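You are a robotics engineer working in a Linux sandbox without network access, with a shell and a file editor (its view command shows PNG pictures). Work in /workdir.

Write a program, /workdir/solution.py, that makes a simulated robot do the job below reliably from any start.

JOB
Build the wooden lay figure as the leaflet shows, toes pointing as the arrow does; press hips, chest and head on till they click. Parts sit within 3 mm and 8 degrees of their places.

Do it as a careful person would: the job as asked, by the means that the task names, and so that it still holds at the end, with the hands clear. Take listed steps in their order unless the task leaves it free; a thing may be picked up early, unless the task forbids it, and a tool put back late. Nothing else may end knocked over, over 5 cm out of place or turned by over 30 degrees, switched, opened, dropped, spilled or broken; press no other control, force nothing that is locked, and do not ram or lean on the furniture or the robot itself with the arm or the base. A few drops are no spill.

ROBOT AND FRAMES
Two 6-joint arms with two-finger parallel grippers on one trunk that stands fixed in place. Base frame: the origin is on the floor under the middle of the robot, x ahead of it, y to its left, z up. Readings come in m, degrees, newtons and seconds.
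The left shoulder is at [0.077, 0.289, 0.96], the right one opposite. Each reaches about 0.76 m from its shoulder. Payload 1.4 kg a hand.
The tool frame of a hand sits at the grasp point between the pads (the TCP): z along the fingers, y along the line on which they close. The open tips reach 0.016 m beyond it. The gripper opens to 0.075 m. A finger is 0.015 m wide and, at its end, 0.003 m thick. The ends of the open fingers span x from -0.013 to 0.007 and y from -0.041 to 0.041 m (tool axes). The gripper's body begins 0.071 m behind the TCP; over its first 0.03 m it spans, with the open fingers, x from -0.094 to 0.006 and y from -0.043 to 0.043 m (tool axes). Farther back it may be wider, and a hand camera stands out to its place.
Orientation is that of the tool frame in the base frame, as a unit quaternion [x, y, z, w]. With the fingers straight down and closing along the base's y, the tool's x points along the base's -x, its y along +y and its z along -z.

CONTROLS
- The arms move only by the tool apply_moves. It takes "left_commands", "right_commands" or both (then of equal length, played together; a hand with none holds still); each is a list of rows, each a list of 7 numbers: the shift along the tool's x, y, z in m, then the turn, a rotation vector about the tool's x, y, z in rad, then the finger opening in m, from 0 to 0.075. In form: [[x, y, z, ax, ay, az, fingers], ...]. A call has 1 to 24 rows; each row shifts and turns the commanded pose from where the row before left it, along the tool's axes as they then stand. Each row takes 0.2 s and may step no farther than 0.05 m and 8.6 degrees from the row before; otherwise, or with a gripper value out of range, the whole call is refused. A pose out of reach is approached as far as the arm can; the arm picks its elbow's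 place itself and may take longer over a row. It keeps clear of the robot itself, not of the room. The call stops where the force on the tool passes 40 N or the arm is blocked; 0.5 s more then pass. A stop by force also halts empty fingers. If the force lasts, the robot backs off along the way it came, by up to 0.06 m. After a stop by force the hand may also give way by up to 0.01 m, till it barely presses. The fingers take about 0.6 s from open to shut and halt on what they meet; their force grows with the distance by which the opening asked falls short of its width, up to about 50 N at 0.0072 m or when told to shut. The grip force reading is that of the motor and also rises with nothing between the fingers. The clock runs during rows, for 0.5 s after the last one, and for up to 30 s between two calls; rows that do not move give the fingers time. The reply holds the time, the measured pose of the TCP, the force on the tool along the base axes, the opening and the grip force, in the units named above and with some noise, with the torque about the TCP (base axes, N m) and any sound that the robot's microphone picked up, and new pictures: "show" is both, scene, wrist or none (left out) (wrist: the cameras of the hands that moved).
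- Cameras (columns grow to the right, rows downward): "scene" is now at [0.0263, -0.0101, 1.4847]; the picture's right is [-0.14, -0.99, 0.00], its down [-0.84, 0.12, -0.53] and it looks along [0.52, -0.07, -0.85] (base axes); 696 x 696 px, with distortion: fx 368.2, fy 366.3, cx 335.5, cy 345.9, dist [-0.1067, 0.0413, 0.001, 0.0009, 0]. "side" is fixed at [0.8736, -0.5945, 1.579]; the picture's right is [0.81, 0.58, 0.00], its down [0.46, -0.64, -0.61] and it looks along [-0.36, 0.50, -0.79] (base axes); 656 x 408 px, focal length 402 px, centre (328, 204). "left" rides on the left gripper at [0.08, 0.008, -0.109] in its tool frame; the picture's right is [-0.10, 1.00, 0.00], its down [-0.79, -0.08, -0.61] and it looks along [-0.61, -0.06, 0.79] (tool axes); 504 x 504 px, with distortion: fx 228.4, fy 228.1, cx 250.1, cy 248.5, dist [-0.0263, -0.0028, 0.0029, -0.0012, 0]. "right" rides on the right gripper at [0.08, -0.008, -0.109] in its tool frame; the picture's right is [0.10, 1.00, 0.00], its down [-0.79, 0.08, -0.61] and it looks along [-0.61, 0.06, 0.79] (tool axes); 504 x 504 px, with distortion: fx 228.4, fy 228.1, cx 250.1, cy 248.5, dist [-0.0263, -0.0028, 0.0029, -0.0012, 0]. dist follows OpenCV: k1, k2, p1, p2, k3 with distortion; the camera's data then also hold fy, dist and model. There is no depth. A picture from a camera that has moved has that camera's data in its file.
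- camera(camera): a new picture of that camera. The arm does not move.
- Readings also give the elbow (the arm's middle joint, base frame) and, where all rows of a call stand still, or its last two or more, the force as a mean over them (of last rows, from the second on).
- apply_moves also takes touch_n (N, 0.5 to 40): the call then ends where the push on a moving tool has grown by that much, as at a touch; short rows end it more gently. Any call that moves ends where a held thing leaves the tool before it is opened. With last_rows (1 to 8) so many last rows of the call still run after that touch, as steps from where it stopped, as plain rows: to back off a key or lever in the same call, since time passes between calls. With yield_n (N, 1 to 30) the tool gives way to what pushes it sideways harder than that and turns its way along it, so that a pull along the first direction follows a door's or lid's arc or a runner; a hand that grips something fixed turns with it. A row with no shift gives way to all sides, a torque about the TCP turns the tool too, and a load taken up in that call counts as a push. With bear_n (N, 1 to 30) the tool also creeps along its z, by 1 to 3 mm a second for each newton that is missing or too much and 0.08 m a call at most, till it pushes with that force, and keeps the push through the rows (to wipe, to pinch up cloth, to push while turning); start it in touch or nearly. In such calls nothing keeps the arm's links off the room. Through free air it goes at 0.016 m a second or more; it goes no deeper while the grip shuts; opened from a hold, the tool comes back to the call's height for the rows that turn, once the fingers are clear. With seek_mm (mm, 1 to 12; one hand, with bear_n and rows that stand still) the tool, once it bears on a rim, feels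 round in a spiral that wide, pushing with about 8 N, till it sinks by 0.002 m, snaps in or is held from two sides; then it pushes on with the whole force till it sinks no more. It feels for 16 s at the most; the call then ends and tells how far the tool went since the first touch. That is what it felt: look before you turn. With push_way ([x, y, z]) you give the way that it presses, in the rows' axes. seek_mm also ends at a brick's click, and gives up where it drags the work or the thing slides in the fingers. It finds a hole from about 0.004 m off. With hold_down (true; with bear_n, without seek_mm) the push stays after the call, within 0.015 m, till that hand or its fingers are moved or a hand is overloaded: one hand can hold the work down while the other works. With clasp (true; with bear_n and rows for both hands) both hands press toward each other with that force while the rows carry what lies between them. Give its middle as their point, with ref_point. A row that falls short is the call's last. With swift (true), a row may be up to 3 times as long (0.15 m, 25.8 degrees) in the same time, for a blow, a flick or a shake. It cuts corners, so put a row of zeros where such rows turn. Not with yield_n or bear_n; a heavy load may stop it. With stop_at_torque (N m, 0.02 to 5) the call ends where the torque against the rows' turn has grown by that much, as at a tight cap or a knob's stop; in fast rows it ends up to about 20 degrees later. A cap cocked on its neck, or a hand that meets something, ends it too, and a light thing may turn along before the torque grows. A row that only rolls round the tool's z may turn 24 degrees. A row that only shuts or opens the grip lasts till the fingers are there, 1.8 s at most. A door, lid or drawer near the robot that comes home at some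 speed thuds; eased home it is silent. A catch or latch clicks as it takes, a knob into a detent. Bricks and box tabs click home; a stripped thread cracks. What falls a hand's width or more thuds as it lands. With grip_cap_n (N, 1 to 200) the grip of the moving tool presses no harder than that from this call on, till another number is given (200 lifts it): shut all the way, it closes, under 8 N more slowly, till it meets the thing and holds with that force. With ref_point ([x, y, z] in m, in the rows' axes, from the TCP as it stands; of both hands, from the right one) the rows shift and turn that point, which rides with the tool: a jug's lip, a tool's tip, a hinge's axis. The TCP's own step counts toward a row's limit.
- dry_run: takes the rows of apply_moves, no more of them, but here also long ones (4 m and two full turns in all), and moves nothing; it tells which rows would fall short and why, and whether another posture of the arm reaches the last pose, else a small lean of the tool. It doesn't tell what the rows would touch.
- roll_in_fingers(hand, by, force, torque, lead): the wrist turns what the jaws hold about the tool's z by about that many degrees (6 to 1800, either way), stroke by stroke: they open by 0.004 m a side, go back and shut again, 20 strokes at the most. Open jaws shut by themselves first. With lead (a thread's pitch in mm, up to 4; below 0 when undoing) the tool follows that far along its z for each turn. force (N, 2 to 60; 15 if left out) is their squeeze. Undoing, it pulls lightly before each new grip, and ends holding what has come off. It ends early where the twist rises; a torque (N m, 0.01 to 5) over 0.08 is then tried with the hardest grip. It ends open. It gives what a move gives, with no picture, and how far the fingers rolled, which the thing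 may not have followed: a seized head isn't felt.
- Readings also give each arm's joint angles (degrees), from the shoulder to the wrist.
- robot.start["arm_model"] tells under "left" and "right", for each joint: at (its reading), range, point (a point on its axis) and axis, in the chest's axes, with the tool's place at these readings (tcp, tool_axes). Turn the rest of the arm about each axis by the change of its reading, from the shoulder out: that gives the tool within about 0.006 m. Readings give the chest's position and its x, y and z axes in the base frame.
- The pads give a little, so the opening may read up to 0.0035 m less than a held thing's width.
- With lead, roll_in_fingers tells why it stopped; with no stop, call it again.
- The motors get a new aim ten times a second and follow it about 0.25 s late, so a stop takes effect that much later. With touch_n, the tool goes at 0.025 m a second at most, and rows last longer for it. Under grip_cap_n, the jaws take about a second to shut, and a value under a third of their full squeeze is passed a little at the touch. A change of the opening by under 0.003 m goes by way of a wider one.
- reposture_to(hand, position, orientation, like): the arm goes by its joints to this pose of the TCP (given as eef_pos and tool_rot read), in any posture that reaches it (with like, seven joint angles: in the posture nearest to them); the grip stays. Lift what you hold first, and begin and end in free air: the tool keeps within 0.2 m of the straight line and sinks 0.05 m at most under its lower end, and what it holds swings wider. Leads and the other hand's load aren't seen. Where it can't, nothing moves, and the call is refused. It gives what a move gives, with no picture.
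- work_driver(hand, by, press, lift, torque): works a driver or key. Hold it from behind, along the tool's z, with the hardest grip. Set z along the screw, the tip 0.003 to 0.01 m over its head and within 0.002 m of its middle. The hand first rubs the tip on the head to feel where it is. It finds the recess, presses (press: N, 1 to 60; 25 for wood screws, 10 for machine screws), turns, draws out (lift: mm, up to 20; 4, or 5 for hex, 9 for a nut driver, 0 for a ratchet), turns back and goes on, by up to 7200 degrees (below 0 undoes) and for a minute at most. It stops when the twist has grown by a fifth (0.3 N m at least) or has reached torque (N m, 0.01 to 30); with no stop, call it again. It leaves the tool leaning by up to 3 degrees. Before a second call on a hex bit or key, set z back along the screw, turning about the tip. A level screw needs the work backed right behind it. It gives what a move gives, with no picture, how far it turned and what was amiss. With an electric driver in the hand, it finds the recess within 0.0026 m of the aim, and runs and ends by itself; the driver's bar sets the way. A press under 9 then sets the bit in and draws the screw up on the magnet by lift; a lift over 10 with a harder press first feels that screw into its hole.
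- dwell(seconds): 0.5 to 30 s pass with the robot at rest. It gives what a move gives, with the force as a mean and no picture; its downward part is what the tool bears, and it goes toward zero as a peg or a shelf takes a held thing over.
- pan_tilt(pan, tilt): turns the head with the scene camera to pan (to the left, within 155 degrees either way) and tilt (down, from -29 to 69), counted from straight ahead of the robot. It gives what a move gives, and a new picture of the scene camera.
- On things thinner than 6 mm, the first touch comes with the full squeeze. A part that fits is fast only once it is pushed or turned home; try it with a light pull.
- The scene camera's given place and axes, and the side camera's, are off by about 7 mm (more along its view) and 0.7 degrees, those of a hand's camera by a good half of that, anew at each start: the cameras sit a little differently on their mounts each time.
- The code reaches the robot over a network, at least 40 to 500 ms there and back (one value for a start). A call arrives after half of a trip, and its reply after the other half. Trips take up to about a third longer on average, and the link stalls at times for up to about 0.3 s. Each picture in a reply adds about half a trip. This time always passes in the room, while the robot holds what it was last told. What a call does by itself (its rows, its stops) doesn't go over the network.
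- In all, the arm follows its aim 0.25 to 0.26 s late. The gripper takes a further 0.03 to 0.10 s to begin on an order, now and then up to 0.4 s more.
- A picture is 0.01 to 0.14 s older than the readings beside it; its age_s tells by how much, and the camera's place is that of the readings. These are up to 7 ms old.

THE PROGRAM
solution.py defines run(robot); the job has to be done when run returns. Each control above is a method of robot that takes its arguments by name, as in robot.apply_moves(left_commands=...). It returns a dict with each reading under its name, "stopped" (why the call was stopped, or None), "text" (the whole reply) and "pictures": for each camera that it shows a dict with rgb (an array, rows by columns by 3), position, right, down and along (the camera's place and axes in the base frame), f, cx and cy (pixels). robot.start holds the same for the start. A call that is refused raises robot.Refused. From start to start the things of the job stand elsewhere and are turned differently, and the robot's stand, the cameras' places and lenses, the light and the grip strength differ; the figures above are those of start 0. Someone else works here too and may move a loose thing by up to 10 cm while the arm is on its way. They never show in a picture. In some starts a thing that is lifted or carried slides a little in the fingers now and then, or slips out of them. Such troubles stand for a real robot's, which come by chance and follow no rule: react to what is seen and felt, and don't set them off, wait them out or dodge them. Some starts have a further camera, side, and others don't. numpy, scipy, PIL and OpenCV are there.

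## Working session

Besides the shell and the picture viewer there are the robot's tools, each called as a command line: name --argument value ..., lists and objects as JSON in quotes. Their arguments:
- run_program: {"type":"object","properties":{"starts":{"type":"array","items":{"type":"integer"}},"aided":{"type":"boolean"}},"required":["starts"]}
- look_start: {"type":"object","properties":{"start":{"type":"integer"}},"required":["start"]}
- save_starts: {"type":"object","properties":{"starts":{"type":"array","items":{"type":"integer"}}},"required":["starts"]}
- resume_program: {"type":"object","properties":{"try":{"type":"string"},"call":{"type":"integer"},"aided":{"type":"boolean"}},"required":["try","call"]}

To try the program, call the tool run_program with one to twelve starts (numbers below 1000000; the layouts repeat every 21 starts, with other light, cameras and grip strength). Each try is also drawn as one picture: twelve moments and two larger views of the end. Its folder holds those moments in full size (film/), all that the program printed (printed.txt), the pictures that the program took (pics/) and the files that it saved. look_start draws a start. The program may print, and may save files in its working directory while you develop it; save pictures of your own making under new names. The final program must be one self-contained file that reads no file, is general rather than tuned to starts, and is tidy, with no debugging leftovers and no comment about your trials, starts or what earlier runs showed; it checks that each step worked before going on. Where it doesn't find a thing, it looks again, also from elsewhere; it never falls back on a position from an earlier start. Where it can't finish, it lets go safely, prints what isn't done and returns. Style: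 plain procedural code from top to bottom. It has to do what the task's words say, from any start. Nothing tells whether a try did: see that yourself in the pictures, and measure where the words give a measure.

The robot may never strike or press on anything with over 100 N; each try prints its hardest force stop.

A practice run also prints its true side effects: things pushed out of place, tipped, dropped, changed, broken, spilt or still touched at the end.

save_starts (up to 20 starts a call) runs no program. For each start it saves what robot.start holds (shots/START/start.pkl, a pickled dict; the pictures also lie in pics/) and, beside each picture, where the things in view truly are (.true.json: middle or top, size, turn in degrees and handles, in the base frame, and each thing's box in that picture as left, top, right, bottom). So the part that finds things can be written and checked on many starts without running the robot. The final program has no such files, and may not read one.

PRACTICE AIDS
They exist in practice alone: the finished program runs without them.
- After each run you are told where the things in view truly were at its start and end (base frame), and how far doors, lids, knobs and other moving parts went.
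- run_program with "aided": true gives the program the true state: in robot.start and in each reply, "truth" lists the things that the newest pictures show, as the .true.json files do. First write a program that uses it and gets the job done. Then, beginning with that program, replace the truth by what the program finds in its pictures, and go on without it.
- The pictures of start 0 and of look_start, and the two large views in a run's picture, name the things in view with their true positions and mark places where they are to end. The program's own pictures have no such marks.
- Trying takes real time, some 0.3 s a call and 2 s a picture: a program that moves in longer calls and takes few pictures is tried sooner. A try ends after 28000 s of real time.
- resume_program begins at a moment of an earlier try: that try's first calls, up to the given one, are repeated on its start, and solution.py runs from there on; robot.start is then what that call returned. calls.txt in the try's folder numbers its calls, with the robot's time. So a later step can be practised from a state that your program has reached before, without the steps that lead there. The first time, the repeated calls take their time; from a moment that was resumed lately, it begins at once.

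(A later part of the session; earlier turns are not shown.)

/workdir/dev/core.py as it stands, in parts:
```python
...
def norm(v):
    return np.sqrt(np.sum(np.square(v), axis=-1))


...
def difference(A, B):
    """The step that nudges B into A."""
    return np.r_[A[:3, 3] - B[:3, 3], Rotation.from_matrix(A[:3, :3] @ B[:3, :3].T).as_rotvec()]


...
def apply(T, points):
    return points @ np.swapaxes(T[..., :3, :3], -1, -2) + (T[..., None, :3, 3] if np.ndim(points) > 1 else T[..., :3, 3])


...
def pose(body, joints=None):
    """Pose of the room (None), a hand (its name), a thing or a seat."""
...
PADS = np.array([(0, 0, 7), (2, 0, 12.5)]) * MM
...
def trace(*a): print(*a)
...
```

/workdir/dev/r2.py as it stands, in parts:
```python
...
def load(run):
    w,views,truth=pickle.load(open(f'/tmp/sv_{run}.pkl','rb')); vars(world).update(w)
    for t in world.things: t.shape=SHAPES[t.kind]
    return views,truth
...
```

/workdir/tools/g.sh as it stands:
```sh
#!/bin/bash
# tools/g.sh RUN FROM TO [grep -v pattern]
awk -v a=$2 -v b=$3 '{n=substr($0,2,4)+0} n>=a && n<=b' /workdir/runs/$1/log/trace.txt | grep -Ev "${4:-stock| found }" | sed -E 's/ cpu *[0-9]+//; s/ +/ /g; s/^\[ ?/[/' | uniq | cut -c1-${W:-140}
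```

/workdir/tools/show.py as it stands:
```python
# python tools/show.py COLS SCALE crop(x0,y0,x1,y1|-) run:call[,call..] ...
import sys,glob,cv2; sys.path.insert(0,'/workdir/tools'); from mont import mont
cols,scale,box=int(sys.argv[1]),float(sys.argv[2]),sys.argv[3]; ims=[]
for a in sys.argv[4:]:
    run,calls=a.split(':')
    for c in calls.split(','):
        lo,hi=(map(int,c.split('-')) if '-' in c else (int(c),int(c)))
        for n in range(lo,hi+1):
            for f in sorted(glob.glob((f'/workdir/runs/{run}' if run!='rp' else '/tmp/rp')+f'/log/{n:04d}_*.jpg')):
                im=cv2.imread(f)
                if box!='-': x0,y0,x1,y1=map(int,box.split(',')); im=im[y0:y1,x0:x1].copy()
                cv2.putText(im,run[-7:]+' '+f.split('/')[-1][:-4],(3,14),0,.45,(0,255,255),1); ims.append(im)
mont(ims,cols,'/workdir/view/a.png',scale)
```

```bash
cd /workdir; cat > /tmp/h.py <<'E'
import sys; sys.path.insert(0,'/workdir/dev')
from snap import *
for s in 0,1,2,3,4,5,6,7,9:
    run=f'026_start{s}'
    L=open(f'/workdir/runs/{run}/log/trace.txt').read().split('\n')
    for i,l in enumerate(L):
        if 'pick foot' in l:
            n=int(l[1:5]); f=glob.glob(f'/workdir/runs/{run}/log/{n:04d}_pick.snap')[0]
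            w,(thing,move)=pickle.load(open(f,'rb')); vars(world).update(w)
            ask=np.degrees(norm(difference(move.take,move.hold)[3:])); ev=[]
            for m in L[i+1:]:
                if ' pick ' in m or 'mend' in m or 'recover' in m: break
                if ' open ' in m: ev.append(m.split('foot ')[1].split()[0].split('/')[1]+'/'+m.split(' open ')[1])
                if 'seated' in m: ev.append(m.split('seated foot')[1])
                if 'CAUGHT' in m: ev.append(m.split('CAUGHT')[1])
            print(s,n,move.hand[0],f'ask {ask:.0f} at',np.round(apply(move.hold,PADS[0])*1e3),f'tilt {np.degrees(np.arccos(-move.hold[2,2])):.0f} dir {move.hold[1,2]:.1f} c{move.cost:.1f} lean {np.degrees(np.arccos(pose(thing)[2,2])):.0f}', 'rest'*(move.rest is not None),len(ev),*ev[:4],'..',*ev[4:][-2:])
E
python /tmp/h.py
```

```text
0 67 r ask 20 at [ 0.  5. 12.] tilt 49 dir -0.8 c5.0 lean 0  1  the fingers did not shut on the foot ..
0 92 r ask 35 at [ 0.  5. 12.] tilt 49 dir -0.8 c5.3 lean 0  1  the fingers did not shut on the foot ..
0 148 r ask 35 at [ 0.  5. 12.] tilt 49 dir -0.8 c5.3 lean 0  1  the fingers did not shut on the foot ..
0 171 r ask 20 at [ 0.  5. 12.] tilt 49 dir -0.8 c5.0 lean 0  5 0.89/13.6 0.98/13.6 1.00/13.6 0.93/13.6 ..  [-0.13  2.64]
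0 199 r ask 20 at [ 0. -4. 12.] tilt 45 dir -0.7 c7.6 lean 0  1  the fingers did not shut on the foot ..
0 227 r ask 20 at [-0. -7. 13.] tilt 8 dir -0.1 c8.9 lean 0 rest 2 0.80/16.6 0.87/16.6 ..
0 245 r ask 20 at [ 0.  5. 12.] tilt 55 dir -0.8 c4.4 lean 0  14 1.00/14.1 0.72/14.1 0.70/14.1 0.75/14.1 .. 0.75/14.1  [0.17 0.8 ]
1 71 l ask 50 at [ -0. -18.  11.] tilt 49 dir 0.8 c6.6 lean 0  5 0.94/16.8 0.76/16.8 0.93/16.8 0.97/16.8 ..  [-1.44 31.84]
1 122 l ask 20 at [-0. -8. 13.] tilt 38 dir 0.6 c7.3 lean 0  5 0.85/15.4 0.90/15.3 0.85/15.3 0.85/15.3 ..  [-0.19 -2.34]
2 65 l ask 20 at [ 0.  5. 12.] tilt 49 dir -0.8 c4.5 lean 0  1  the foot slipped out of the fingers ..
2 87 l ask 35 at [ 0.  5. 12.] tilt 55 dir -0.8 c5.9 lean 0  5 0.91/13.0 0.76/13.0 0.80/12.9 0.80/12.9 ..  [0.41 0.25]
2 117 l ask 0 at [ 6. -9.  6.] tilt 90 dir 0.0 c17.7 lean 94  17 1.00/41.6 0.70/41.6 0.63/41.6 0.61/41.6 .. 0.65/41.6  the foot did not find its rod
2 189 l ask 0 at [ 6. -9.  6.] tilt 90 dir 0.0 c20.1 lean 96  8 1.00/41.0 0.72/41.0 0.71/41.0 0.59/41.0 .. 0.60/41.0  [0.09 1.88]
3 66 l ask 0 at [ 0.  5. 12.] tilt 49 dir -0.8 c4.2 lean 0  5 1.00/14.2 0.95/14.2 0.94/14.2 0.97/14.2 ..  [ 0.57 -0.13]
3 95 l ask 0 at [ 0. -5. 13.] tilt 8 dir 0.1 c8.5 lean 0 rest 2 0.93/15.2 0.91/15.2 ..
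3 113 r ask 0 at [ 0.  5. 12.] tilt 49 dir -0.8 c3.6 lean 0  9 1.00/13.9 1.00/13.9 0.94/13.9 0.88/13.9 ..  [ 0.19 -8.18]  [ 0.11 -9.71]
4 73 r ask 35 at [ 0.  5. 12.] tilt 49 dir -0.8 c5.1 lean 0  17 1.00/12.2 0.85/12.2 0.84/12.2 0.84/12.2 .. 0.85/12.2  the foot did not find its rod
4 190 l ask 0 at [ 0.  5. 12.] tilt 49 dir -0.8 c4.0 lean 0  8 0.83/14.5 0.89/14.5 0.92/14.5 0.89/14.5 .. 0.95/14.5  [ 0.21 -0.86]
4 230 l ask 50 at [ 0.  5. 12.] tilt 49 dir -0.8 c6.8 lean 0  3 0.93/13.1 0.38/13.1  the foot is not where it should be ..
4 258 l ask 0 at [ 0.  5. 12.] tilt 49 dir -0.8 c5.1 lean 0  5 1.00/14.0 0.90/13.6 0.89/13.6 0.92/13.6 ..  [ 0.17 -1.78]
5 47 l ask 0 at [ -0. -18.  11.] tilt 49 dir 0.8 c2.9 lean 0  9 0.86/16.5 0.98/16.5 0.98/16.5 0.92/16.5 ..  [-0.61  5.2 ]  [-0.31  5.48]
5 106 r ask 0 at [ -0. -18.  11.] tilt 49 dir 0.8 c2.8 lean 0  5 1.00/16.9 0.96/16.2 0.98/16.2 0.98/16.2 ..  [-0.17  3.41]
6 66 r ask 0 at [ 0.  5. 12.] tilt 55 dir -0.8 c3.3 lean 0  5 0.53/13.4 0.84/13.4 0.87/13.4 0.82/13.4 ..  [-0.01  1.59]
6 95 r ask 35 at [ 0.  5. 12.] tilt 49 dir -0.8 c5.8 lean 0  17 1.00/13.1 0.80/13.1 0.85/13.1 0.85/13.1 .. 0.79/13.1  the foot did not find its rod
6 169 l ask 20 at [ 0.  5. 12.] tilt 55 dir -0.8 c3.6 lean 0  5 0.00/13.6 0.88/13.6 0.81/13.6 0.81/13.6 ..  [0.09 1.3 ]
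7 74 r ask 20 at [ 0.  5. 12.] tilt 49 dir -0.8 c4.8 lean 0  8 1.00/12.4 0.92/12.4 0.98/12.4 1.00/12.4 .. 0.90/12.3  [0.04 1.77]
7 112 l ask 50 at [ 0.  5. 12.] tilt 55 dir -0.8 c7.2 lean 0  1  the fingers did not shut on the foot ..
7 133 l ask 35 at [ 0.  5. 12.] tilt 49 dir -0.8 c8.4 lean 0  17 1.00/13.3 0.85/13.3 0.90/13.3 0.88/13.3 .. 0.90/13.2  [-0.22  1.16]
9 70 l ask 0 at [ -0. -18.  11.] tilt 49 dir 0.8 c3.1 lean 0  6 1.00/17.0 0.96/16.7 0.93/16.7 0.91/16.7 ..  [-0.39 -4.68]  [ 0.16 -6.25]
9 117 r ask 20 at [-0. -9. 12.] tilt 55 dir 0.8 c3.2 lean 0  18 0.87/15.9 0.92/15.9 0.92/15.9 0.88/15.9 ..  [ 3.84 16.71]  the foot is not where it should be
```

```bash
cd /workdir; tools/g.sh 026_start6 105 135 | head -42; python tools/show.py 4 1 200,250,560,610 026_start6:108-122
```

```text
[107 278s] fit r foot 12/1.00 open 13.1
[107 278s] thread foot@[0.406, 0.139, 0.761] lean2 foot seat [0.473, 0.018, 0.759]
[110 287s] fit l+r foot 35/0.80 stand 75/0.95 open 13.1
[113 294s] fit l+r foot 33/0.85 stand 83/0.95 open 13.1
[114 298s] aim [ 0.06 -0.22 4.41]
[115 300s] lower [142.94 -0.71 -0.23 143.39] [1.9, 3.4, 1.5]
[116 302s] lower [138.47 -0.52 -0.23 142.16] [-1.9, -0.3, 2.4]
[117 303s] fit l+r foot 33/0.85 stand 87/0.95 open 13.1
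[117 303s] mouth [ 0.98 0.83 -0.96]
[119 308s] fit l+r foot 33/0.88 stand 84/0.96 open 13.1
[122 315s] fit l+r foot 34/0.85 stand 84/0.98 open 13.1
[123 318s] aim [-0.02 -0.7 4.17]
[124 321s] lower [142.78 -1.82 -0.32 143.58] [-4.8, -5.1, -0.7]
[125 323s] lower [138.39 -0.36 -0.95 142.78] [-0.8, -0.2, 2.5]
[126 324s] fit l+r foot 34/0.82 stand 86/0.95 open 13.1
[126 324s] mouth [ 0.4 -0.86 -0.12]
[128 329s] fit l+r foot 35/0.86 stand 82/0.95 open 13.1
[131 336s] fit l+r foot 33/0.82 stand 82/0.95 open 13.1
[132 339s] aim [-0.37 -0.12 3.99]
[133 342s] lower [142.66 0.37 0.22 143.9 ] [4.4, 4.2, -0.1]
[134 344s] lower [138.33 0.37 -0.09 142.24] [-1.2, -0.1, 1.9]
[135 345s] fit l+r foot 33/0.82 stand 87/0.94 open 13.1
[135 345s] mouth [ 0.46 -0.03 -0.96]
```

View /workdir/view/a.png

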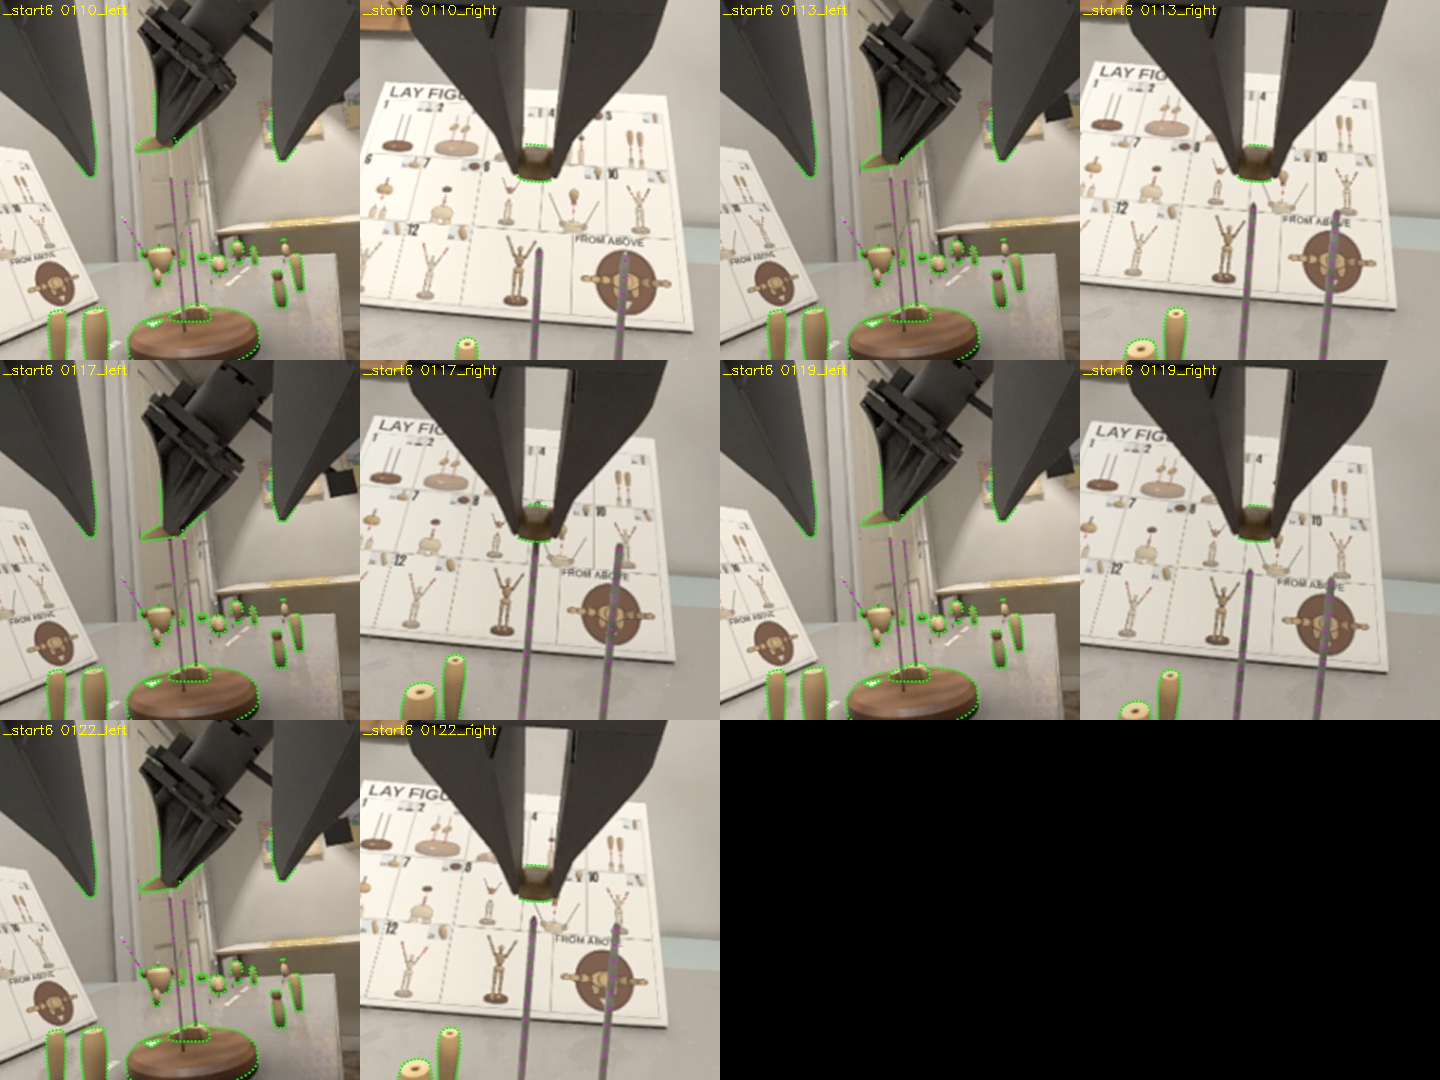

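```bash
cd /workdir; cat > dev/ent.py <<'E'
import sys,glob,re,numpy as np,collections
np.set_printoptions(precision=1,suppress=True,linewidth=200)
ok=collections.defaultdict(list); tries=collections.defaultdict(list)
for f in sorted(glob.glob(f'/workdir/runs/{sys.argv[1]}*/log/trace.txt')):
    kind=None
    for l in open(f):
        m=re.search(r'\] +thread ([a-z ]+)@',l)
        if m: kind=m.group(1); n=0; last=None; where=f.split('/')[3][9:]+':'+l[1:5].strip()
        if kind and ' mouth ' in l: n+=1; last=np.array(l.split('mouth')[1].strip(' []\n').split(),float)
        if kind and re.search(r'\] +seat ',l): ok[kind].append(last); tries[kind].append(f'{n}'+(f'({where})' if n>1 else '')); kind=None
        if kind and 'CAUGHT' in l: tries[kind].append(f'X{n}({where})'); kind=None
for k in ok:
    a=np.array(ok[k]); print(k,len(a),'mean',a.mean(0),'sd',a.std(0),' '.join(t for t in tries[k] if t!='1'))
print(np.array(ok['foot']).T)
E
python dev/ent.py 026; python tools/show.py 4 1 340,355,410,425 026_start6:113,117 026_start4:86,90 026_start3:81 >/dev/null; python - <<'E'
import cv2,glob,numpy as np
ims=[]
for run,n,cam in [('026_start6',113,'left'),('026_start6',117,'left'),('026_start4',91,'left'),('026_start4',95,'left'),('026_start3',84,'right'),('026_start3',88,'right')]:
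    fs=[f for k in range(-2,3) for f in glob.glob(f'/workdir/runs/{run}/log/{n+k:04d}_{cam}.jpg')]
    im=cv2.imread(fs[0]); ims.append(cv2.resize(im[330:480,300:450],None,fx=3,fy=3,interpolation=cv2.INTER_CUBIC)); print(fs[0])
cv2.imwrite('/workdir/view/a.png',np.vstack([np.hstack(ims[:3]),np.hstack(ims[3:])]))
E
```

```text
foot 18 mean [ 0.  -0.2 -7.9] sd [0.5 0.3 1.4] 4(0:255) X5(2:128) 2(2:199) 2(3:126) X5(4:83) 2(4:203) X0(4:241) 2(5:57) X5(6:107) 2(7:85) 5(7:143) 5(9:130)
shin 18 mean [ 0.1 -0.1 -7.3] sd [0.3 0.3 1.1] 4(0:314) 2(1:194) 2(2:237) 2(2:277) 2(3:216) 2(5:143) 3(6:240)
knee 18 mean [ 0.  -0.1 -7.1] sd [0.4 0.5 1. ] 2(1:234) X5(1:276) 4(1:351) 2(2:316) 2(3:258) 2(5:212) 2(6:289) 4(7:298) 2(9:342)
thigh 18 mean [ 0.1 -0.1 -8.2] sd [0.4 0.4 1.8] 2(1:443) 2(4:445)
hips 9 mean [-0.2 -0.2 -9.6] sd [0.3 0.4 1.3] 2(7:410)
waist 9 mean [-0.1  0.  -8.2] sd [0.3 0.3 1.6] 5(5:370) 3(7:458)
chest 9 mean [-0.   0.1 -9.6] sd [0.2 0.3 1.2] 2(5:438) 2(6:475)
head 9 mean [-0.  -0.  -3.6] sd [0.1 0.2 0.4] 
upper arm 16 mean [ 0.1  0.1 -8.9] sd [0.3 0.3 1.1] 
forearm 16 mean [ 0.   0.2 -7.2] sd [0.3 0.4 1.2] 2(0:916)
hand 12 mean [-0.2 -0.  -7.8] sd [0.3 0.3 1.1] 2(2:732) 2(5:642) X1(5:733)
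[[  0.   -0.1  -0.2  -0.1   0.3  -0.3   0.2   0.3   0.4   0.2  -0.5   0.4   0.9  -1.    0.4  -0.5  -0.2   0.7]
 [ -0.4  -0.2  -0.7  -0.2  -0.2  -0.1  -0.1  -0.1   0.3  -0.9   0.3   0.1  -0.3  -0.3  -0.2  -0.1  -0.2   0.4]
 [ -6.2  -8.2  -9.   -7.3  -9.2  -6.5  -8.8  -6.1  -9.3  -7.5 -10.6  -8.8  -5.8  -5.3  -9.1  -7.5  -7.3  -9. ]]
/workdir/runs/026_start6/log/0113_left.jpg
/workdir/runs/026_start6/log/0117_left.jpg
/workdir/runs/026_start4/log/0089_left.jpg
/workdir/runs/026_start4/log/0093_left.jpg
/workdir/runs/026_start3/log/0083_right.jpg
/workdir/runs/026_start3/log/0088_right.jpg
```

View /workdir/view/a.png

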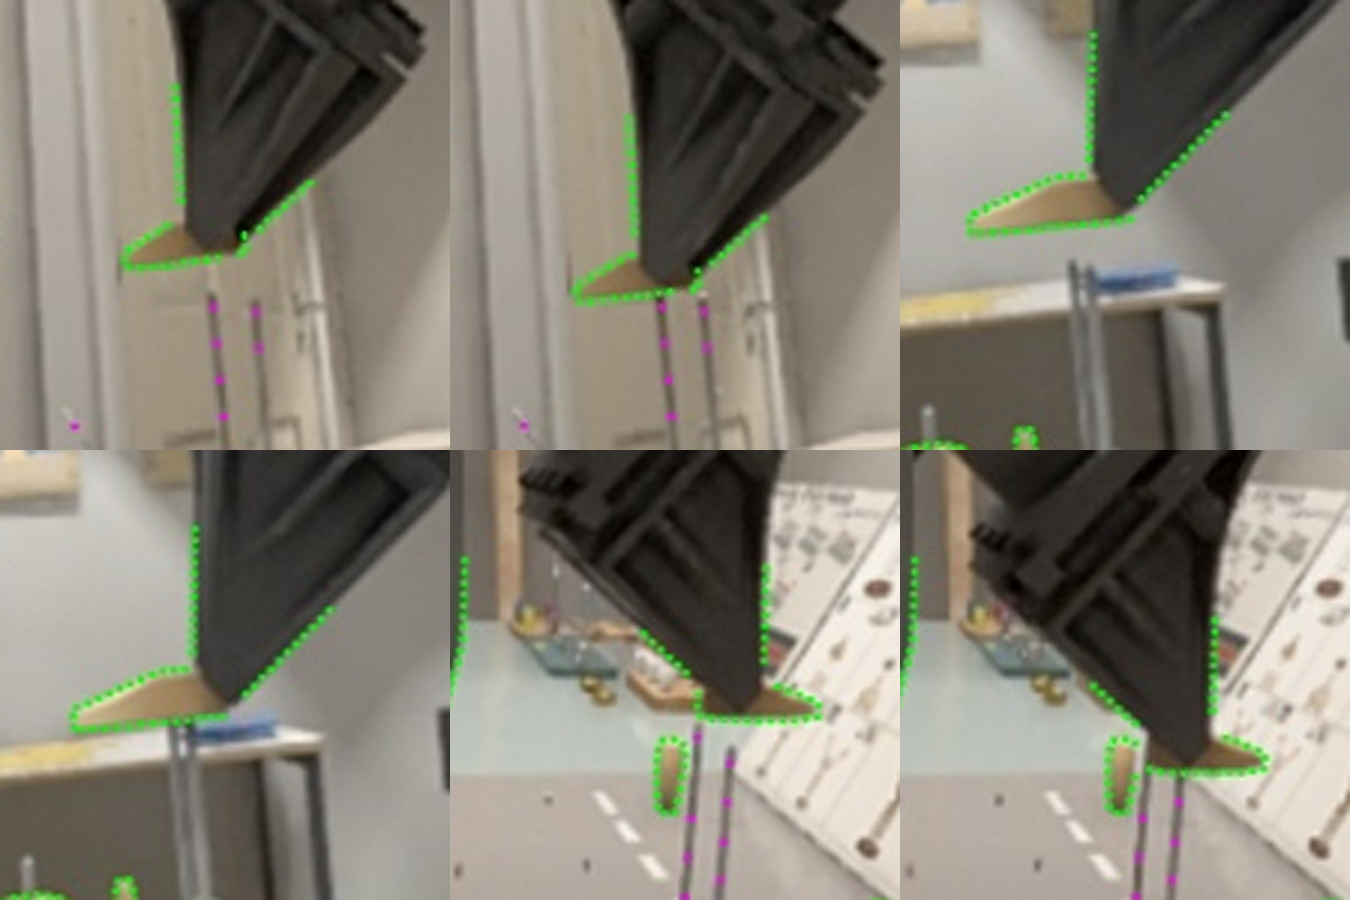

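```bash
cd /workdir; tools/g.sh 026_start9 175 275 "stock| found | aim | lower " | head -50; python tools/show.py 4 .5 - 026_start9:182-235
```

```text
[175 441s] fit l+r foot 62/0.92 stand 140/0.91 open 15.8
[180 452s] fit l+r foot 63/0.76 stand 140/0.90 open 15.8
[180 452s] mouth [ 0.69 0.4 -9. ]
[180 452s] seat foot@[0.449, -0.026, 0.893] lean1 foot seat [0.448, -0.025, 0.759] 
[187 472s] fit l+r foot 21/0.57 stand 133/0.92
[187 472s] seated foot [ 3.84 16.71]
[187 472s] inspect foot seat [0.449, -0.025, 0.759]
[193 497s] fit l+r foot 12/0.08 stand 111/0.97
[193 497s] SETBACK the foot is not where it should be
[193 497s] CAUGHT the foot is not where it should be
[193 497s] recover
[226 570s] inspect foot seat [0.449, -0.025, 0.759]
[230 584s] fit l+r foot 69/0.49 stand 124/0.95
[230 584s] SETBACK the foot is not where it should be
[230 584s] CAUGHT the foot is not where it should be
[230 584s] recover
[263 656s] inspect foot seat [0.449, -0.025, 0.759]
[268 671s] fit l+r foot 49/0.63 stand 129/0.96
[268 671s] seated foot [ 0.02 -9.54]
[268 671s] pick shin@[0.57, 0.176, 0.739] lean0 left cost 0.7 tilt 45
[272 689s] fit l shin 56/0.93
[275 696s] fit l shin 69/0.88
```

View /workdir/view/a.png

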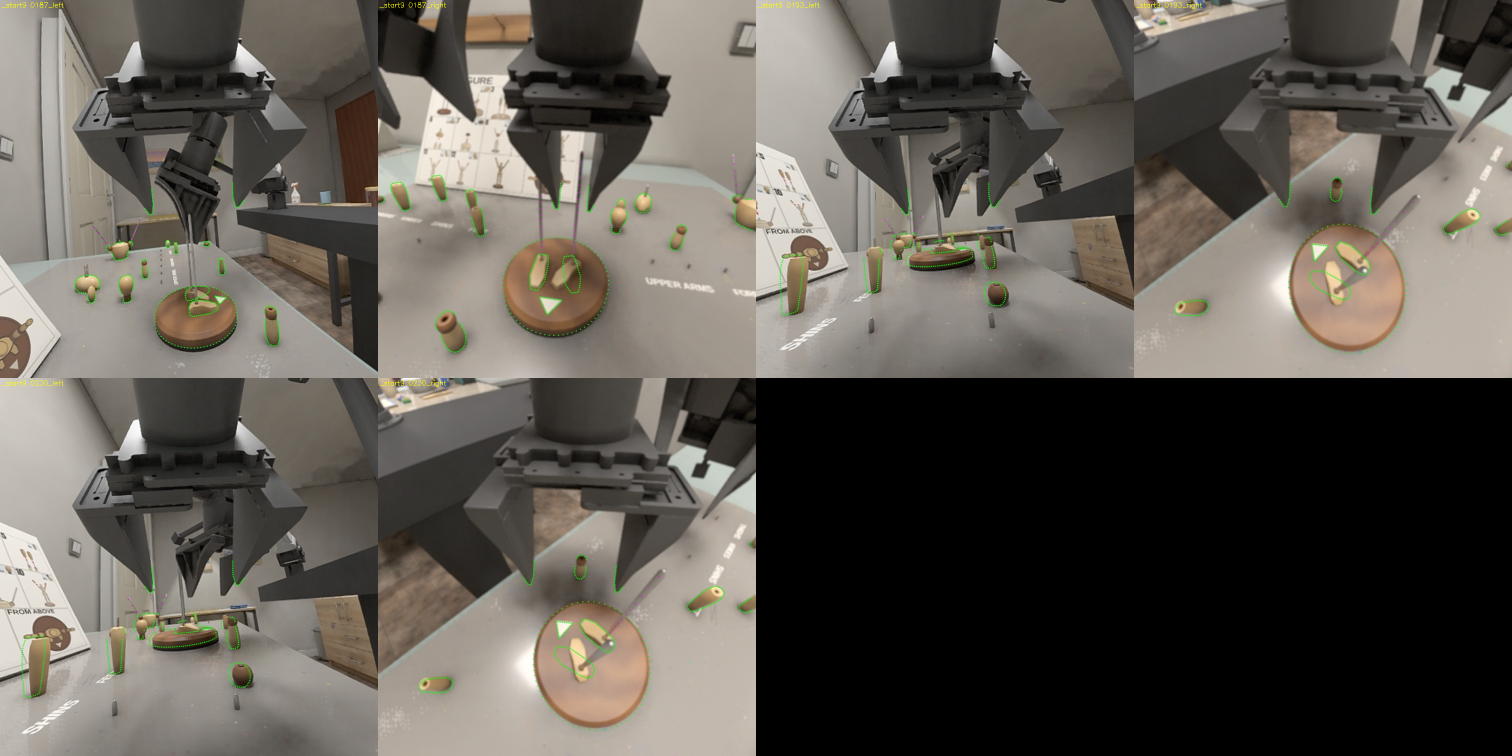

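```bash
cd /workdir; wc -l src/*.py; cat src/10_head.py src/20_parts.py src/30_arm.py
```

```text
   126 src/10_head.py
    86 src/20_parts.py
    89 src/30_arm.py
   157 src/40_filter.py
   285 src/50_measure.py
    38 src/55_mat.py
   194 src/57_recognise.py
   120 src/60_space.py
   189 src/65_motion.py
   173 src/70_plan.py
   175 src/75_survey.py
   324 src/80_act.py
   123 src/90_run.py
  2079 total
"""Builds the wooden lay figure on its stand.

One Kalman filter holds the errors of the arms and cameras and the pose of every part, and is fed with the
outlines of the parts in the pictures. One hand threads a part while the other hand's camera watches from the side.
Poses are 4x4 matrices in the base frame; lengths are in metres, angles in radians, unless a name says otherwise.
"""
import re
from functools import partial
from types import SimpleNamespace as Record

import cv2
import numpy as np
from scipy.ndimage import maximum_filter
from scipy.sparse.csgraph import dijkstra
from scipy.spatial import ConvexHull
from scipy.spatial.transform import Rotation

MM, DEG = 1e-3, np.pi / 180
X, Y, Z = 0, 1, 2
UP = np.array([0., 0., 1.])
HANDS = ('left', 'right')
OTHER = {'left': 'right', 'right': 'left'}
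SIDE = {'left': 1, 'right': -1}
MAT_TOP, TABLE_TOP = .739, .730
MAT_SIZE = np.array([.55, .84])
SIX_SIDES = np.r_[np.eye(3), -np.eye(3)]
NOTHING = np.zeros((0, 4))
LIGHT, DARK, BARE, BLACK, GREY, SOMBRE = range(6)

world = Record()


class Setback(Exception):
    """A step did not work; the caller looks at the scene again and goes on from what it finds."""


class NoWay(Setback):
    """An arm has no way to go where it should; nothing has moved."""


# ---------------------------------------------------------------------------------------------------- geometry

def norm(v):
    return np.sqrt(np.sum(np.square(v), axis=-1))


def unit(v):
    return v / (norm(v)[..., None] + 1e-12)


def grid(*axes):
    return np.stack(np.meshgrid(*axes, indexing='ij'), -1).reshape(-1, len(axes)).astype(float)


def shift(*v):
    v = np.asarray(v[0] if len(v) == 1 else v, float)
    T = np.tile(np.eye(4), v.shape[:-1] + (1, 1))
    T[..., :3, 3] = v
    return T


def turn(axis, angle):
    i, j = (axis + 1) % 3, (axis + 2) % 3
    T = np.tile(np.eye(4), np.shape(angle) + (1, 1))
    T[..., i, i] = T[..., j, j] = np.cos(angle)
    T[..., j, i] = np.sin(angle)
    T[..., i, j] = -T[..., j, i]
    return T


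def nudged(T, step):
    """T shifted by step[:3] and turned about its own origin by the rotation vector step[3:]."""
    out = T.copy()
    out[:3, :3] = cv2.Rodrigues(np.array(step[3:], float))[0] @ T[:3, :3]
    out[:3, 3] += step[:3]
    return out


def difference(A, B):
    """The step that nudges B into A."""
    return np.r_[A[:3, 3] - B[:3, 3], Rotation.from_matrix(A[:3, :3] @ B[:3, :3].T).as_rotvec()]


def inverse(T):
    out = np.zeros_like(T)
    out[..., :3, :3] = np.swapaxes(T[..., :3, :3], -1, -2)
    out[..., :3, 3:] = -out[..., :3, :3] @ T[..., :3, 3:]
    out[..., 3, 3] = 1
    return out


def apply(T, points):
    return points @ np.swapaxes(T[..., :3, :3], -1, -2) + (T[..., None, :3, 3] if np.ndim(points) > 1 else T[..., :3, 3])


def heading(v):
    return np.arctan2(v[..., Y], v[..., X])


def wrap(angle, period=2 * np.pi):
    return (angle + period / 2) % period - period / 2


def on_plane(x, y, yaw, z=MAT_TOP):
    return shift(np.stack(np.broadcast_arrays(x, y, z), -1)) @ turn(Z, yaw)


def facets(points, bevels):
    """Planes (outward normal, offset) of the convex hull, with further planes that touch it from the given sides."""
    return np.unique(np.round(np.r_[ConvexHull(points).equations, np.c_[bevels, -(points @ bevels.T).max(0)]], 5), axis=0)


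def moved(T, spheres):
    centres = apply(T, spheres[:, :3])
    return np.concatenate([centres, np.broadcast_to(spheres[:, 3:], centres.shape[:-1] + (1,))], -1)


def sphere_gap(a, b):
    return (norm(a[..., None, :3] - b[:, :3]) - a[..., 3:] - b[:, 3]).min((-1, -2), initial=1.)


def chain(a, b, radius, gap):
    """Spheres (x, y, z, radius) along a line."""
    n = int(norm(np.subtract(b, a)) / gap) + 2
    return np.c_[np.linspace(a, b, n), np.full(n, radius)]


# ---------------------------------------------------------------------------------------------------- the parts
# Each part's frame has its origin at the mouth of its bore and z along the bore. The figure faces -y.

def lathe(radii, heights, squash=1., sides=24):
    """Vertices of a turned piece. Millimetres in, metres out; a pair of heights is spread evenly."""
    z = np.linspace(*heights, len(radii)) if len(heights) == 2 else heights
    a = np.arange(sides) * 2 * np.pi / sides
    return np.array([(r * np.cos(t), r * np.sin(t) * squash, h) for r, h in zip(radii, z) for t in a]) * MM


def ball(centre, radius):
    a = np.linspace(.15, np.pi - .15, 11)
    return lathe(radius * np.sin(a), -radius * np.cos(a)) + centre


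def spheres_in(points):
    """A few spheres that fill a convex piece to within 2 mm of its surface."""
    planes = facets(points, SIX_SIDES)
    step = max(1.5 * MM, np.ptp(points, axis=0).max() / 30)
    cells = grid(*[(a + b) / 2 + step * np.arange(-n, n + 1) for a, b in zip(points.min(0), points.max(0))
                   for n in [int((b - a) / 2 / step)]])
    depth = -np.max([cells @ p[:3] + p[3] for p in planes], axis=0)
    inner = np.c_[cells, depth][depth > .55 * depth.max()]
    skin = np.r_[cells[(depth > 0) & (depth < step)], points[::3]]
    covers = np.array([norm(skin - s[:3]) < s[3] + 2 * MM for s in inner])
    chosen = []
    while covers.sum(1).max() > len(skin) / 300:
        chosen.append(covers.sum(1).argmax())
        covers = covers[:, ~covers[chosen[-1]]]
    return inner[chosen] + [0, 0, 0, .5 * MM]


def shape(pieces, ways, grips, leans=((X, 90),), rods=(), pins=(), flips=False, bored=True):
    """ways: how many turns about z look alike (0: any). grips: (point in mm, azimuths in degrees or None, width).
    leans: the ways it can lie other than upright (axis, degrees). flips: whether it is the same upside down.
    bored: whether its bore goes right through."""
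    points = np.vstack([p for _, p in pieces])
    spheres = [spheres_in(p) for m, p in pieces if m != BARE]
    spheres += [chain(a, b, r, 2 * r) for a, b, r in list(rods) + list(pins)]
    return Record(pieces=pieces, ways=ways, grips=grips, leans=leans, rods=rods, flips=flips, bored=bored, points=points,
                  spheres=np.vstack(spheres), height=points[:, Z].max(), middle=(points.min(0) + points.max(0)) / 2)


FOOT_SECTIONS = [(12, 3.5, 3.2, 7), (8, 6.4, 5.4, 12.5), (1, 7.3, 6.5, 13), (-6, 7.8, 6.2, 13), (-12, 8.1, 7, 10.8),
                 (-18, 8.3, 8.1, 7.8), (-24, 6.4, 5.6, 6.6), (-30, 3.6, 3.6, 4.8)]
FOOT = np.array([(s * w, y, z) for y, low, high, top in FOOT_SECTIONS for s in (-1, 1)
                 for w, z in ((low, 0), (low, top / 2), (high, top))]) * MM
ARROW = np.array([(-11.5, -36.5, 20), (11.5, -36.5, 20), (0, -52.5, 20)]) * MM
LEG_RODS = [shift(s * .018, 0, .020) for s in (-1, 1)]
ARM_RODS = [shift(s * .0329, 0, .043) @ turn(Y, s * 28 * DEG) for s in (-1, 1)]
LEG_ROD_LENGTH, ARM_ROD_LENGTH, ROD_RADIUS = .143, .097, .002
CROSSWISE = (0, 90, 180, 270)

SHAPES = {
    'stand': shape([(DARK, lathe([62, 62, 56.5], [5.5, 14.3, 20.2], sides=72)), (BARE, ARROW)], 1,
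                   [((s * 18, 0, 148), None, 4) for s in (-1, 1)], (),
                   rods=[(T[:3, 3], apply(T, UP * LEG_ROD_LENGTH), ROD_RADIUS) for T in LEG_RODS], bored=False),
    'foot': shape([(LIGHT, FOOT)], 1, [((0, y, z), (90, 270), 16) for y, z in ((2, 7), (-6, 7), (-15, 5.5))]
                  + [((0, -9, 4), (0, 180), 42)], ((Y, 90), (Y, -90), (Y, 180))),
    'shin': shape([(LIGHT, lathe([5.5, 6.1, 6.7, 7.2, 7.6, 8.05, 8.2, 7.8, 6.3], [0, 49.2]))], 0, [((0, 0, 33), None, 17)]),
    'knee': shape([(DARK, lathe([5.2, 6.6, 7.6, 8.1, 8.3, 8.1, 7.6, 6.6, 5.2], [0, 14]))], 0, [((0, 0, 7), None, 17)],
                  flips=True),
    'thigh': shape([(LIGHT, lathe([6.6, 7.6, 8.6, 9.4, 10, 10.5, 10.5, 9.9, 8.3], [0, 54.2]))], 0, [((0, 0, 36), None, 22)]),
    'hips': shape([(LIGHT, lathe([23.7, 26.8, 29.5, 29.8, 29.6, 28, 25, 21.8, 10.5], [0, 30], .55, 40))], 2,
                  [((0, 0, 45), CROSSWISE, 6), ((0, 0, 14), (0, 180), 33)], pins=[(UP * .03, UP * .054, .0035)], bored=False),
    'waist': shape([(DARK, lathe([8.7, 10.6, 11.8, 12.5, 12.8, 12.5, 11.8, 10.6, 8.7], [0, 13.7]))], 0,
                   [((0, 0, 7), None, 26)], ((X, 45), (X, 90)), flips=True),
    'chest': shape([(LIGHT, lathe([18.3, 21, 24.5, 27, 28.5, 28.8, 27.3, 14.3], [0, 7.7, 15.4, 23, 30.7, 38.4, 46, 53.3], .6, 40))]
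                   + [(DARK, ball(T[:3, 3], 9.4)) for T in ARM_RODS], 2,
                   [((0, 0, 39), (0, 180), 34.5), ((0, 0, 60), None, 5)],
                   rods=[(apply(T, UP * .009), apply(T, UP * ARM_ROD_LENGTH), ROD_RADIUS) for T in ARM_RODS],
                   pins=[(UP * .053, UP * .062, .0025)], bored=False),
    'head': shape([(LIGHT, lathe([6, 8.8, 10.8, 12.6, 13.6, 13.3, 11.3, 8.1, 4.2],
                                 [13, 14.5, 18, 23.3, 29.6, 35.8, 41.1, 44.7, 46])),
                   (DARK, lathe([7.5, 6.4], [0, 14]))], 0, [((0, 0, 31), None, 27)], bored=False),
    'upper arm': shape([(LIGHT, lathe([6.2, 7.2, 7.8, 7.85, 7.85, 7.65, 7.3, 6.8, 6.3], [0, 31.3])),
                        (DARK, lathe([4.9, 6.7, 7.1, 6.7, 5.2], [31.3, 42]))], 0,
                       [((0, 0, 18), None, 16), ((0, 0, 36.5), None, 14)]),
    'forearm': shape([(LIGHT, lathe([5.7, 6.6, 6.8, 6.7, 6.4, 6, 5.7, 5.2, 4.7], [0, 35.2]))], 0,
                     [((0, 0, 17), None, 13), ((0, 0, 29), None, 11)]),
    'hand': shape([(LIGHT, lathe([5.4, 6.5, 7.9, 8.5, 8.9, 8.6, 8.05, 6.7, 3.2], [0, 29.2], .75))], 2,
                  [((0, 0, 16), None, 16)], bored=False),
}
KIT = ['stand', 'hips', 'waist', 'chest', 'head'] + 2 * ['foot', 'shin', 'knee', 'thigh', 'upper arm', 'forearm', 'hand']


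# ---------------------------------------------------------------------------------------------------- the arms

SHOULDER = {h: np.array([.06, .3 * SIDE[h], .96]) for h in HANDS}
LINKS = [shift(0, 0, 0), shift(.02, 0, 0), shift(0, 0, .264), shift(-.06, 0, .2449), shift(0, 0, .074), shift(0, 0, 0)]
AXES = (Z, Y, Y, Y, X, Z)
TOOL = np.array([.0439, 0, .1663])
LOWEST, HIGHEST = np.array([-140, -85, 18, -88, -88, -118]) * DEG, np.array([140, 100, 170, 88, 88, 118]) * DEG
STIFFNESS = np.array([80., 80., 80., 10., 10., 10.])
LENS = {h: np.array([.08, .008 * SIDE[h], -.109]) for h in HANDS}
WIDEST = .075


def frames(hand, q):
    """Poses of the six joints and, last, of the tool."""
    T, out = shift(SHOULDER[hand]), []
    for j in range(6):
        T = T @ LINKS[j] @ turn(AXES[j], q[..., j])
        out.append(T)
    return np.stack(out + [T @ shift(TOOL)], -3)


def joint_twists(F):
    """For each joint, the velocity of the base frame's origin and the spin that it gives the tool."""
    spin = F[range(6), :3, AXES]
    return np.c_[np.cross(F[:6, :3, 3], spin), spin].T


def joints_for(hand, T):
    """Joint angles for tool poses; NaN where the arm is too short."""
    wrist = T[..., :3, 3] - T[..., :3, :3] @ TOOL - SHOULDER[hand]
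    swing = heading(wrist)
    M = turn(Z, -swing) @ T
    pitch = wrap(np.arctan2(M[..., 0, 2], M[..., 2, 2]) - np.pi / 2) + np.pi / 2
    upper, fore, bend = LINKS[2][Z, 3], norm(LINKS[3][:3, 3]), np.arctan2(-LINKS[3][X, 3], LINKS[3][Z, 3])
    r = norm(wrist[..., :2]) - LINKS[1][X, 3] - LINKS[4][Z, 3] * np.sin(pitch)
    z = wrist[..., Z] - LINKS[4][Z, 3] * np.cos(pitch)
    cosine = (r * r + z * z - upper ** 2 - fore ** 2) / (2 * upper * fore)
    elbow = np.arccos(np.where(abs(cosine) <= 1, cosine, np.nan))
    lift = np.arctan2(r, z) - np.arctan2(fore * np.sin(elbow), upper + fore * np.cos(elbow))
    return np.stack([swing, lift, elbow + bend, pitch - lift - elbow - bend, -np.arcsin(np.clip(M[..., 1, 2], -1, 1)),
                     np.arctan2(M[..., 1, 0], M[..., 1, 1])], -1)


def aimed(azimuth, tilt):
    """Tool orientation with the fingers tilted from straight down toward an azimuth, closing horizontally."""
    return turn(Z, azimuth) @ turn(Y, np.pi - tilt)


def slab(*sections, bevels=SIX_SIDES):
    """A convex piece from sections (z, x from, x to, y from, y to) in mm; returns its corners and planes."""
    corners = np.array([(x, y, z) for z, x0, x1, y0, y1 in sections for x in (x0, x1) for y in (y0, y1)]) * MM
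    return corners, facets(corners, bevels)


FINGER = [slab((16, -5.5, 5.5, 0, 3), (2, -17, 6, 0, 5.5), bevels=unit(grid([-1, 0, 1], [-1, 0, 1], [.45, 1.3]))),
          slab((2, -17, 6, 0, 5.5), (-42, -53, 6, 0, 24)),
          slab((-42, -53, 6, 0, 24), (-64, -76, 7, 0, 28), (-72, -90, 7, 0, 28))]
HAND_BODY = [slab((-66, -94, 7, -48, 48), (-102, -94, 7, -48, 48)), slab((-100, -76, -12, -32, 32), (-200, -76, -12, -32, 32))]
CAMERA = {h: [slab(*[(z, x0, x1, 8 * SIDE[h] - 14, 8 * SIDE[h] + 14) for z, x0, x1 in
                     ((-100, 84, 88), (-116, 64, 101), (-123, 66, 104), (-139, 80, 84))]),
              slab((-104, 0, 75, -10, 10), (-128, 0, 85, -10, 10))] for h in HANDS}


def hand_pieces(hand, opening, camera=True):
    """The convex pieces (corners, planes) of a gripper in its tool frame."""
    pieces = []
    for s in (-1, 1):
        for corners, planes in FINGER:
            planes = planes * [1, s, 1, 1]
            planes[:, 3] -= planes[:, Y] * s * opening / 2
            pieces.append((corners * [1, s, 1] + [0, s * opening / 2, 0], planes))
    return pieces + HAND_BODY + (CAMERA[hand] if camera else [])


ARM_PIECES = [(1, slab((-40, -42, 42, -50, 50), (300, -42, 42, -50, 50))),
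              (2, slab((-40, -60, 40, -42, 42), (30, -100, 40, -42, 42), (280, -95, -25, -42, 42))),
              (3, slab((-35, -40, 50, -45, 45), (112, -40, 50, -45, 45)))]


def arm_spheres(hand, F, opening):
    """An arm with the joint poses F as coarse spheres, from the fingers back to the shoulder."""
    side = [[(-.001, s * opening / 2, .008, .01), (-.009, s * (opening / 2 + .006), -.012, .017),
             (-.018, s * (opening / 2 + .01), -.04, .03), (-.016, s * .035, -.078, .035), (-.07, s * .035, -.078, .035)]
            for s in (-1, 1)]
    local = [(6, np.vstack(side)), (6, chain(LENS[hand] + [.007, 0, -.01], (0, 0, -.11), .022, .03)),
             (6, chain((-.044, 0, -.1), (-.044, 0, -.16), .04, .04)), (3, chain((0, 0, .074), (0, 0, 0), .055, .08)),
             (2, chain((-.06, 0, .245), (-.03, 0, .02), .055, .05)), (1, chain((0, 0, .264), (0, 0, 0), .06, .06))]
    return np.concatenate([moved(F[..., i, :, :], spheres) for i, spheres in local], -2)
```

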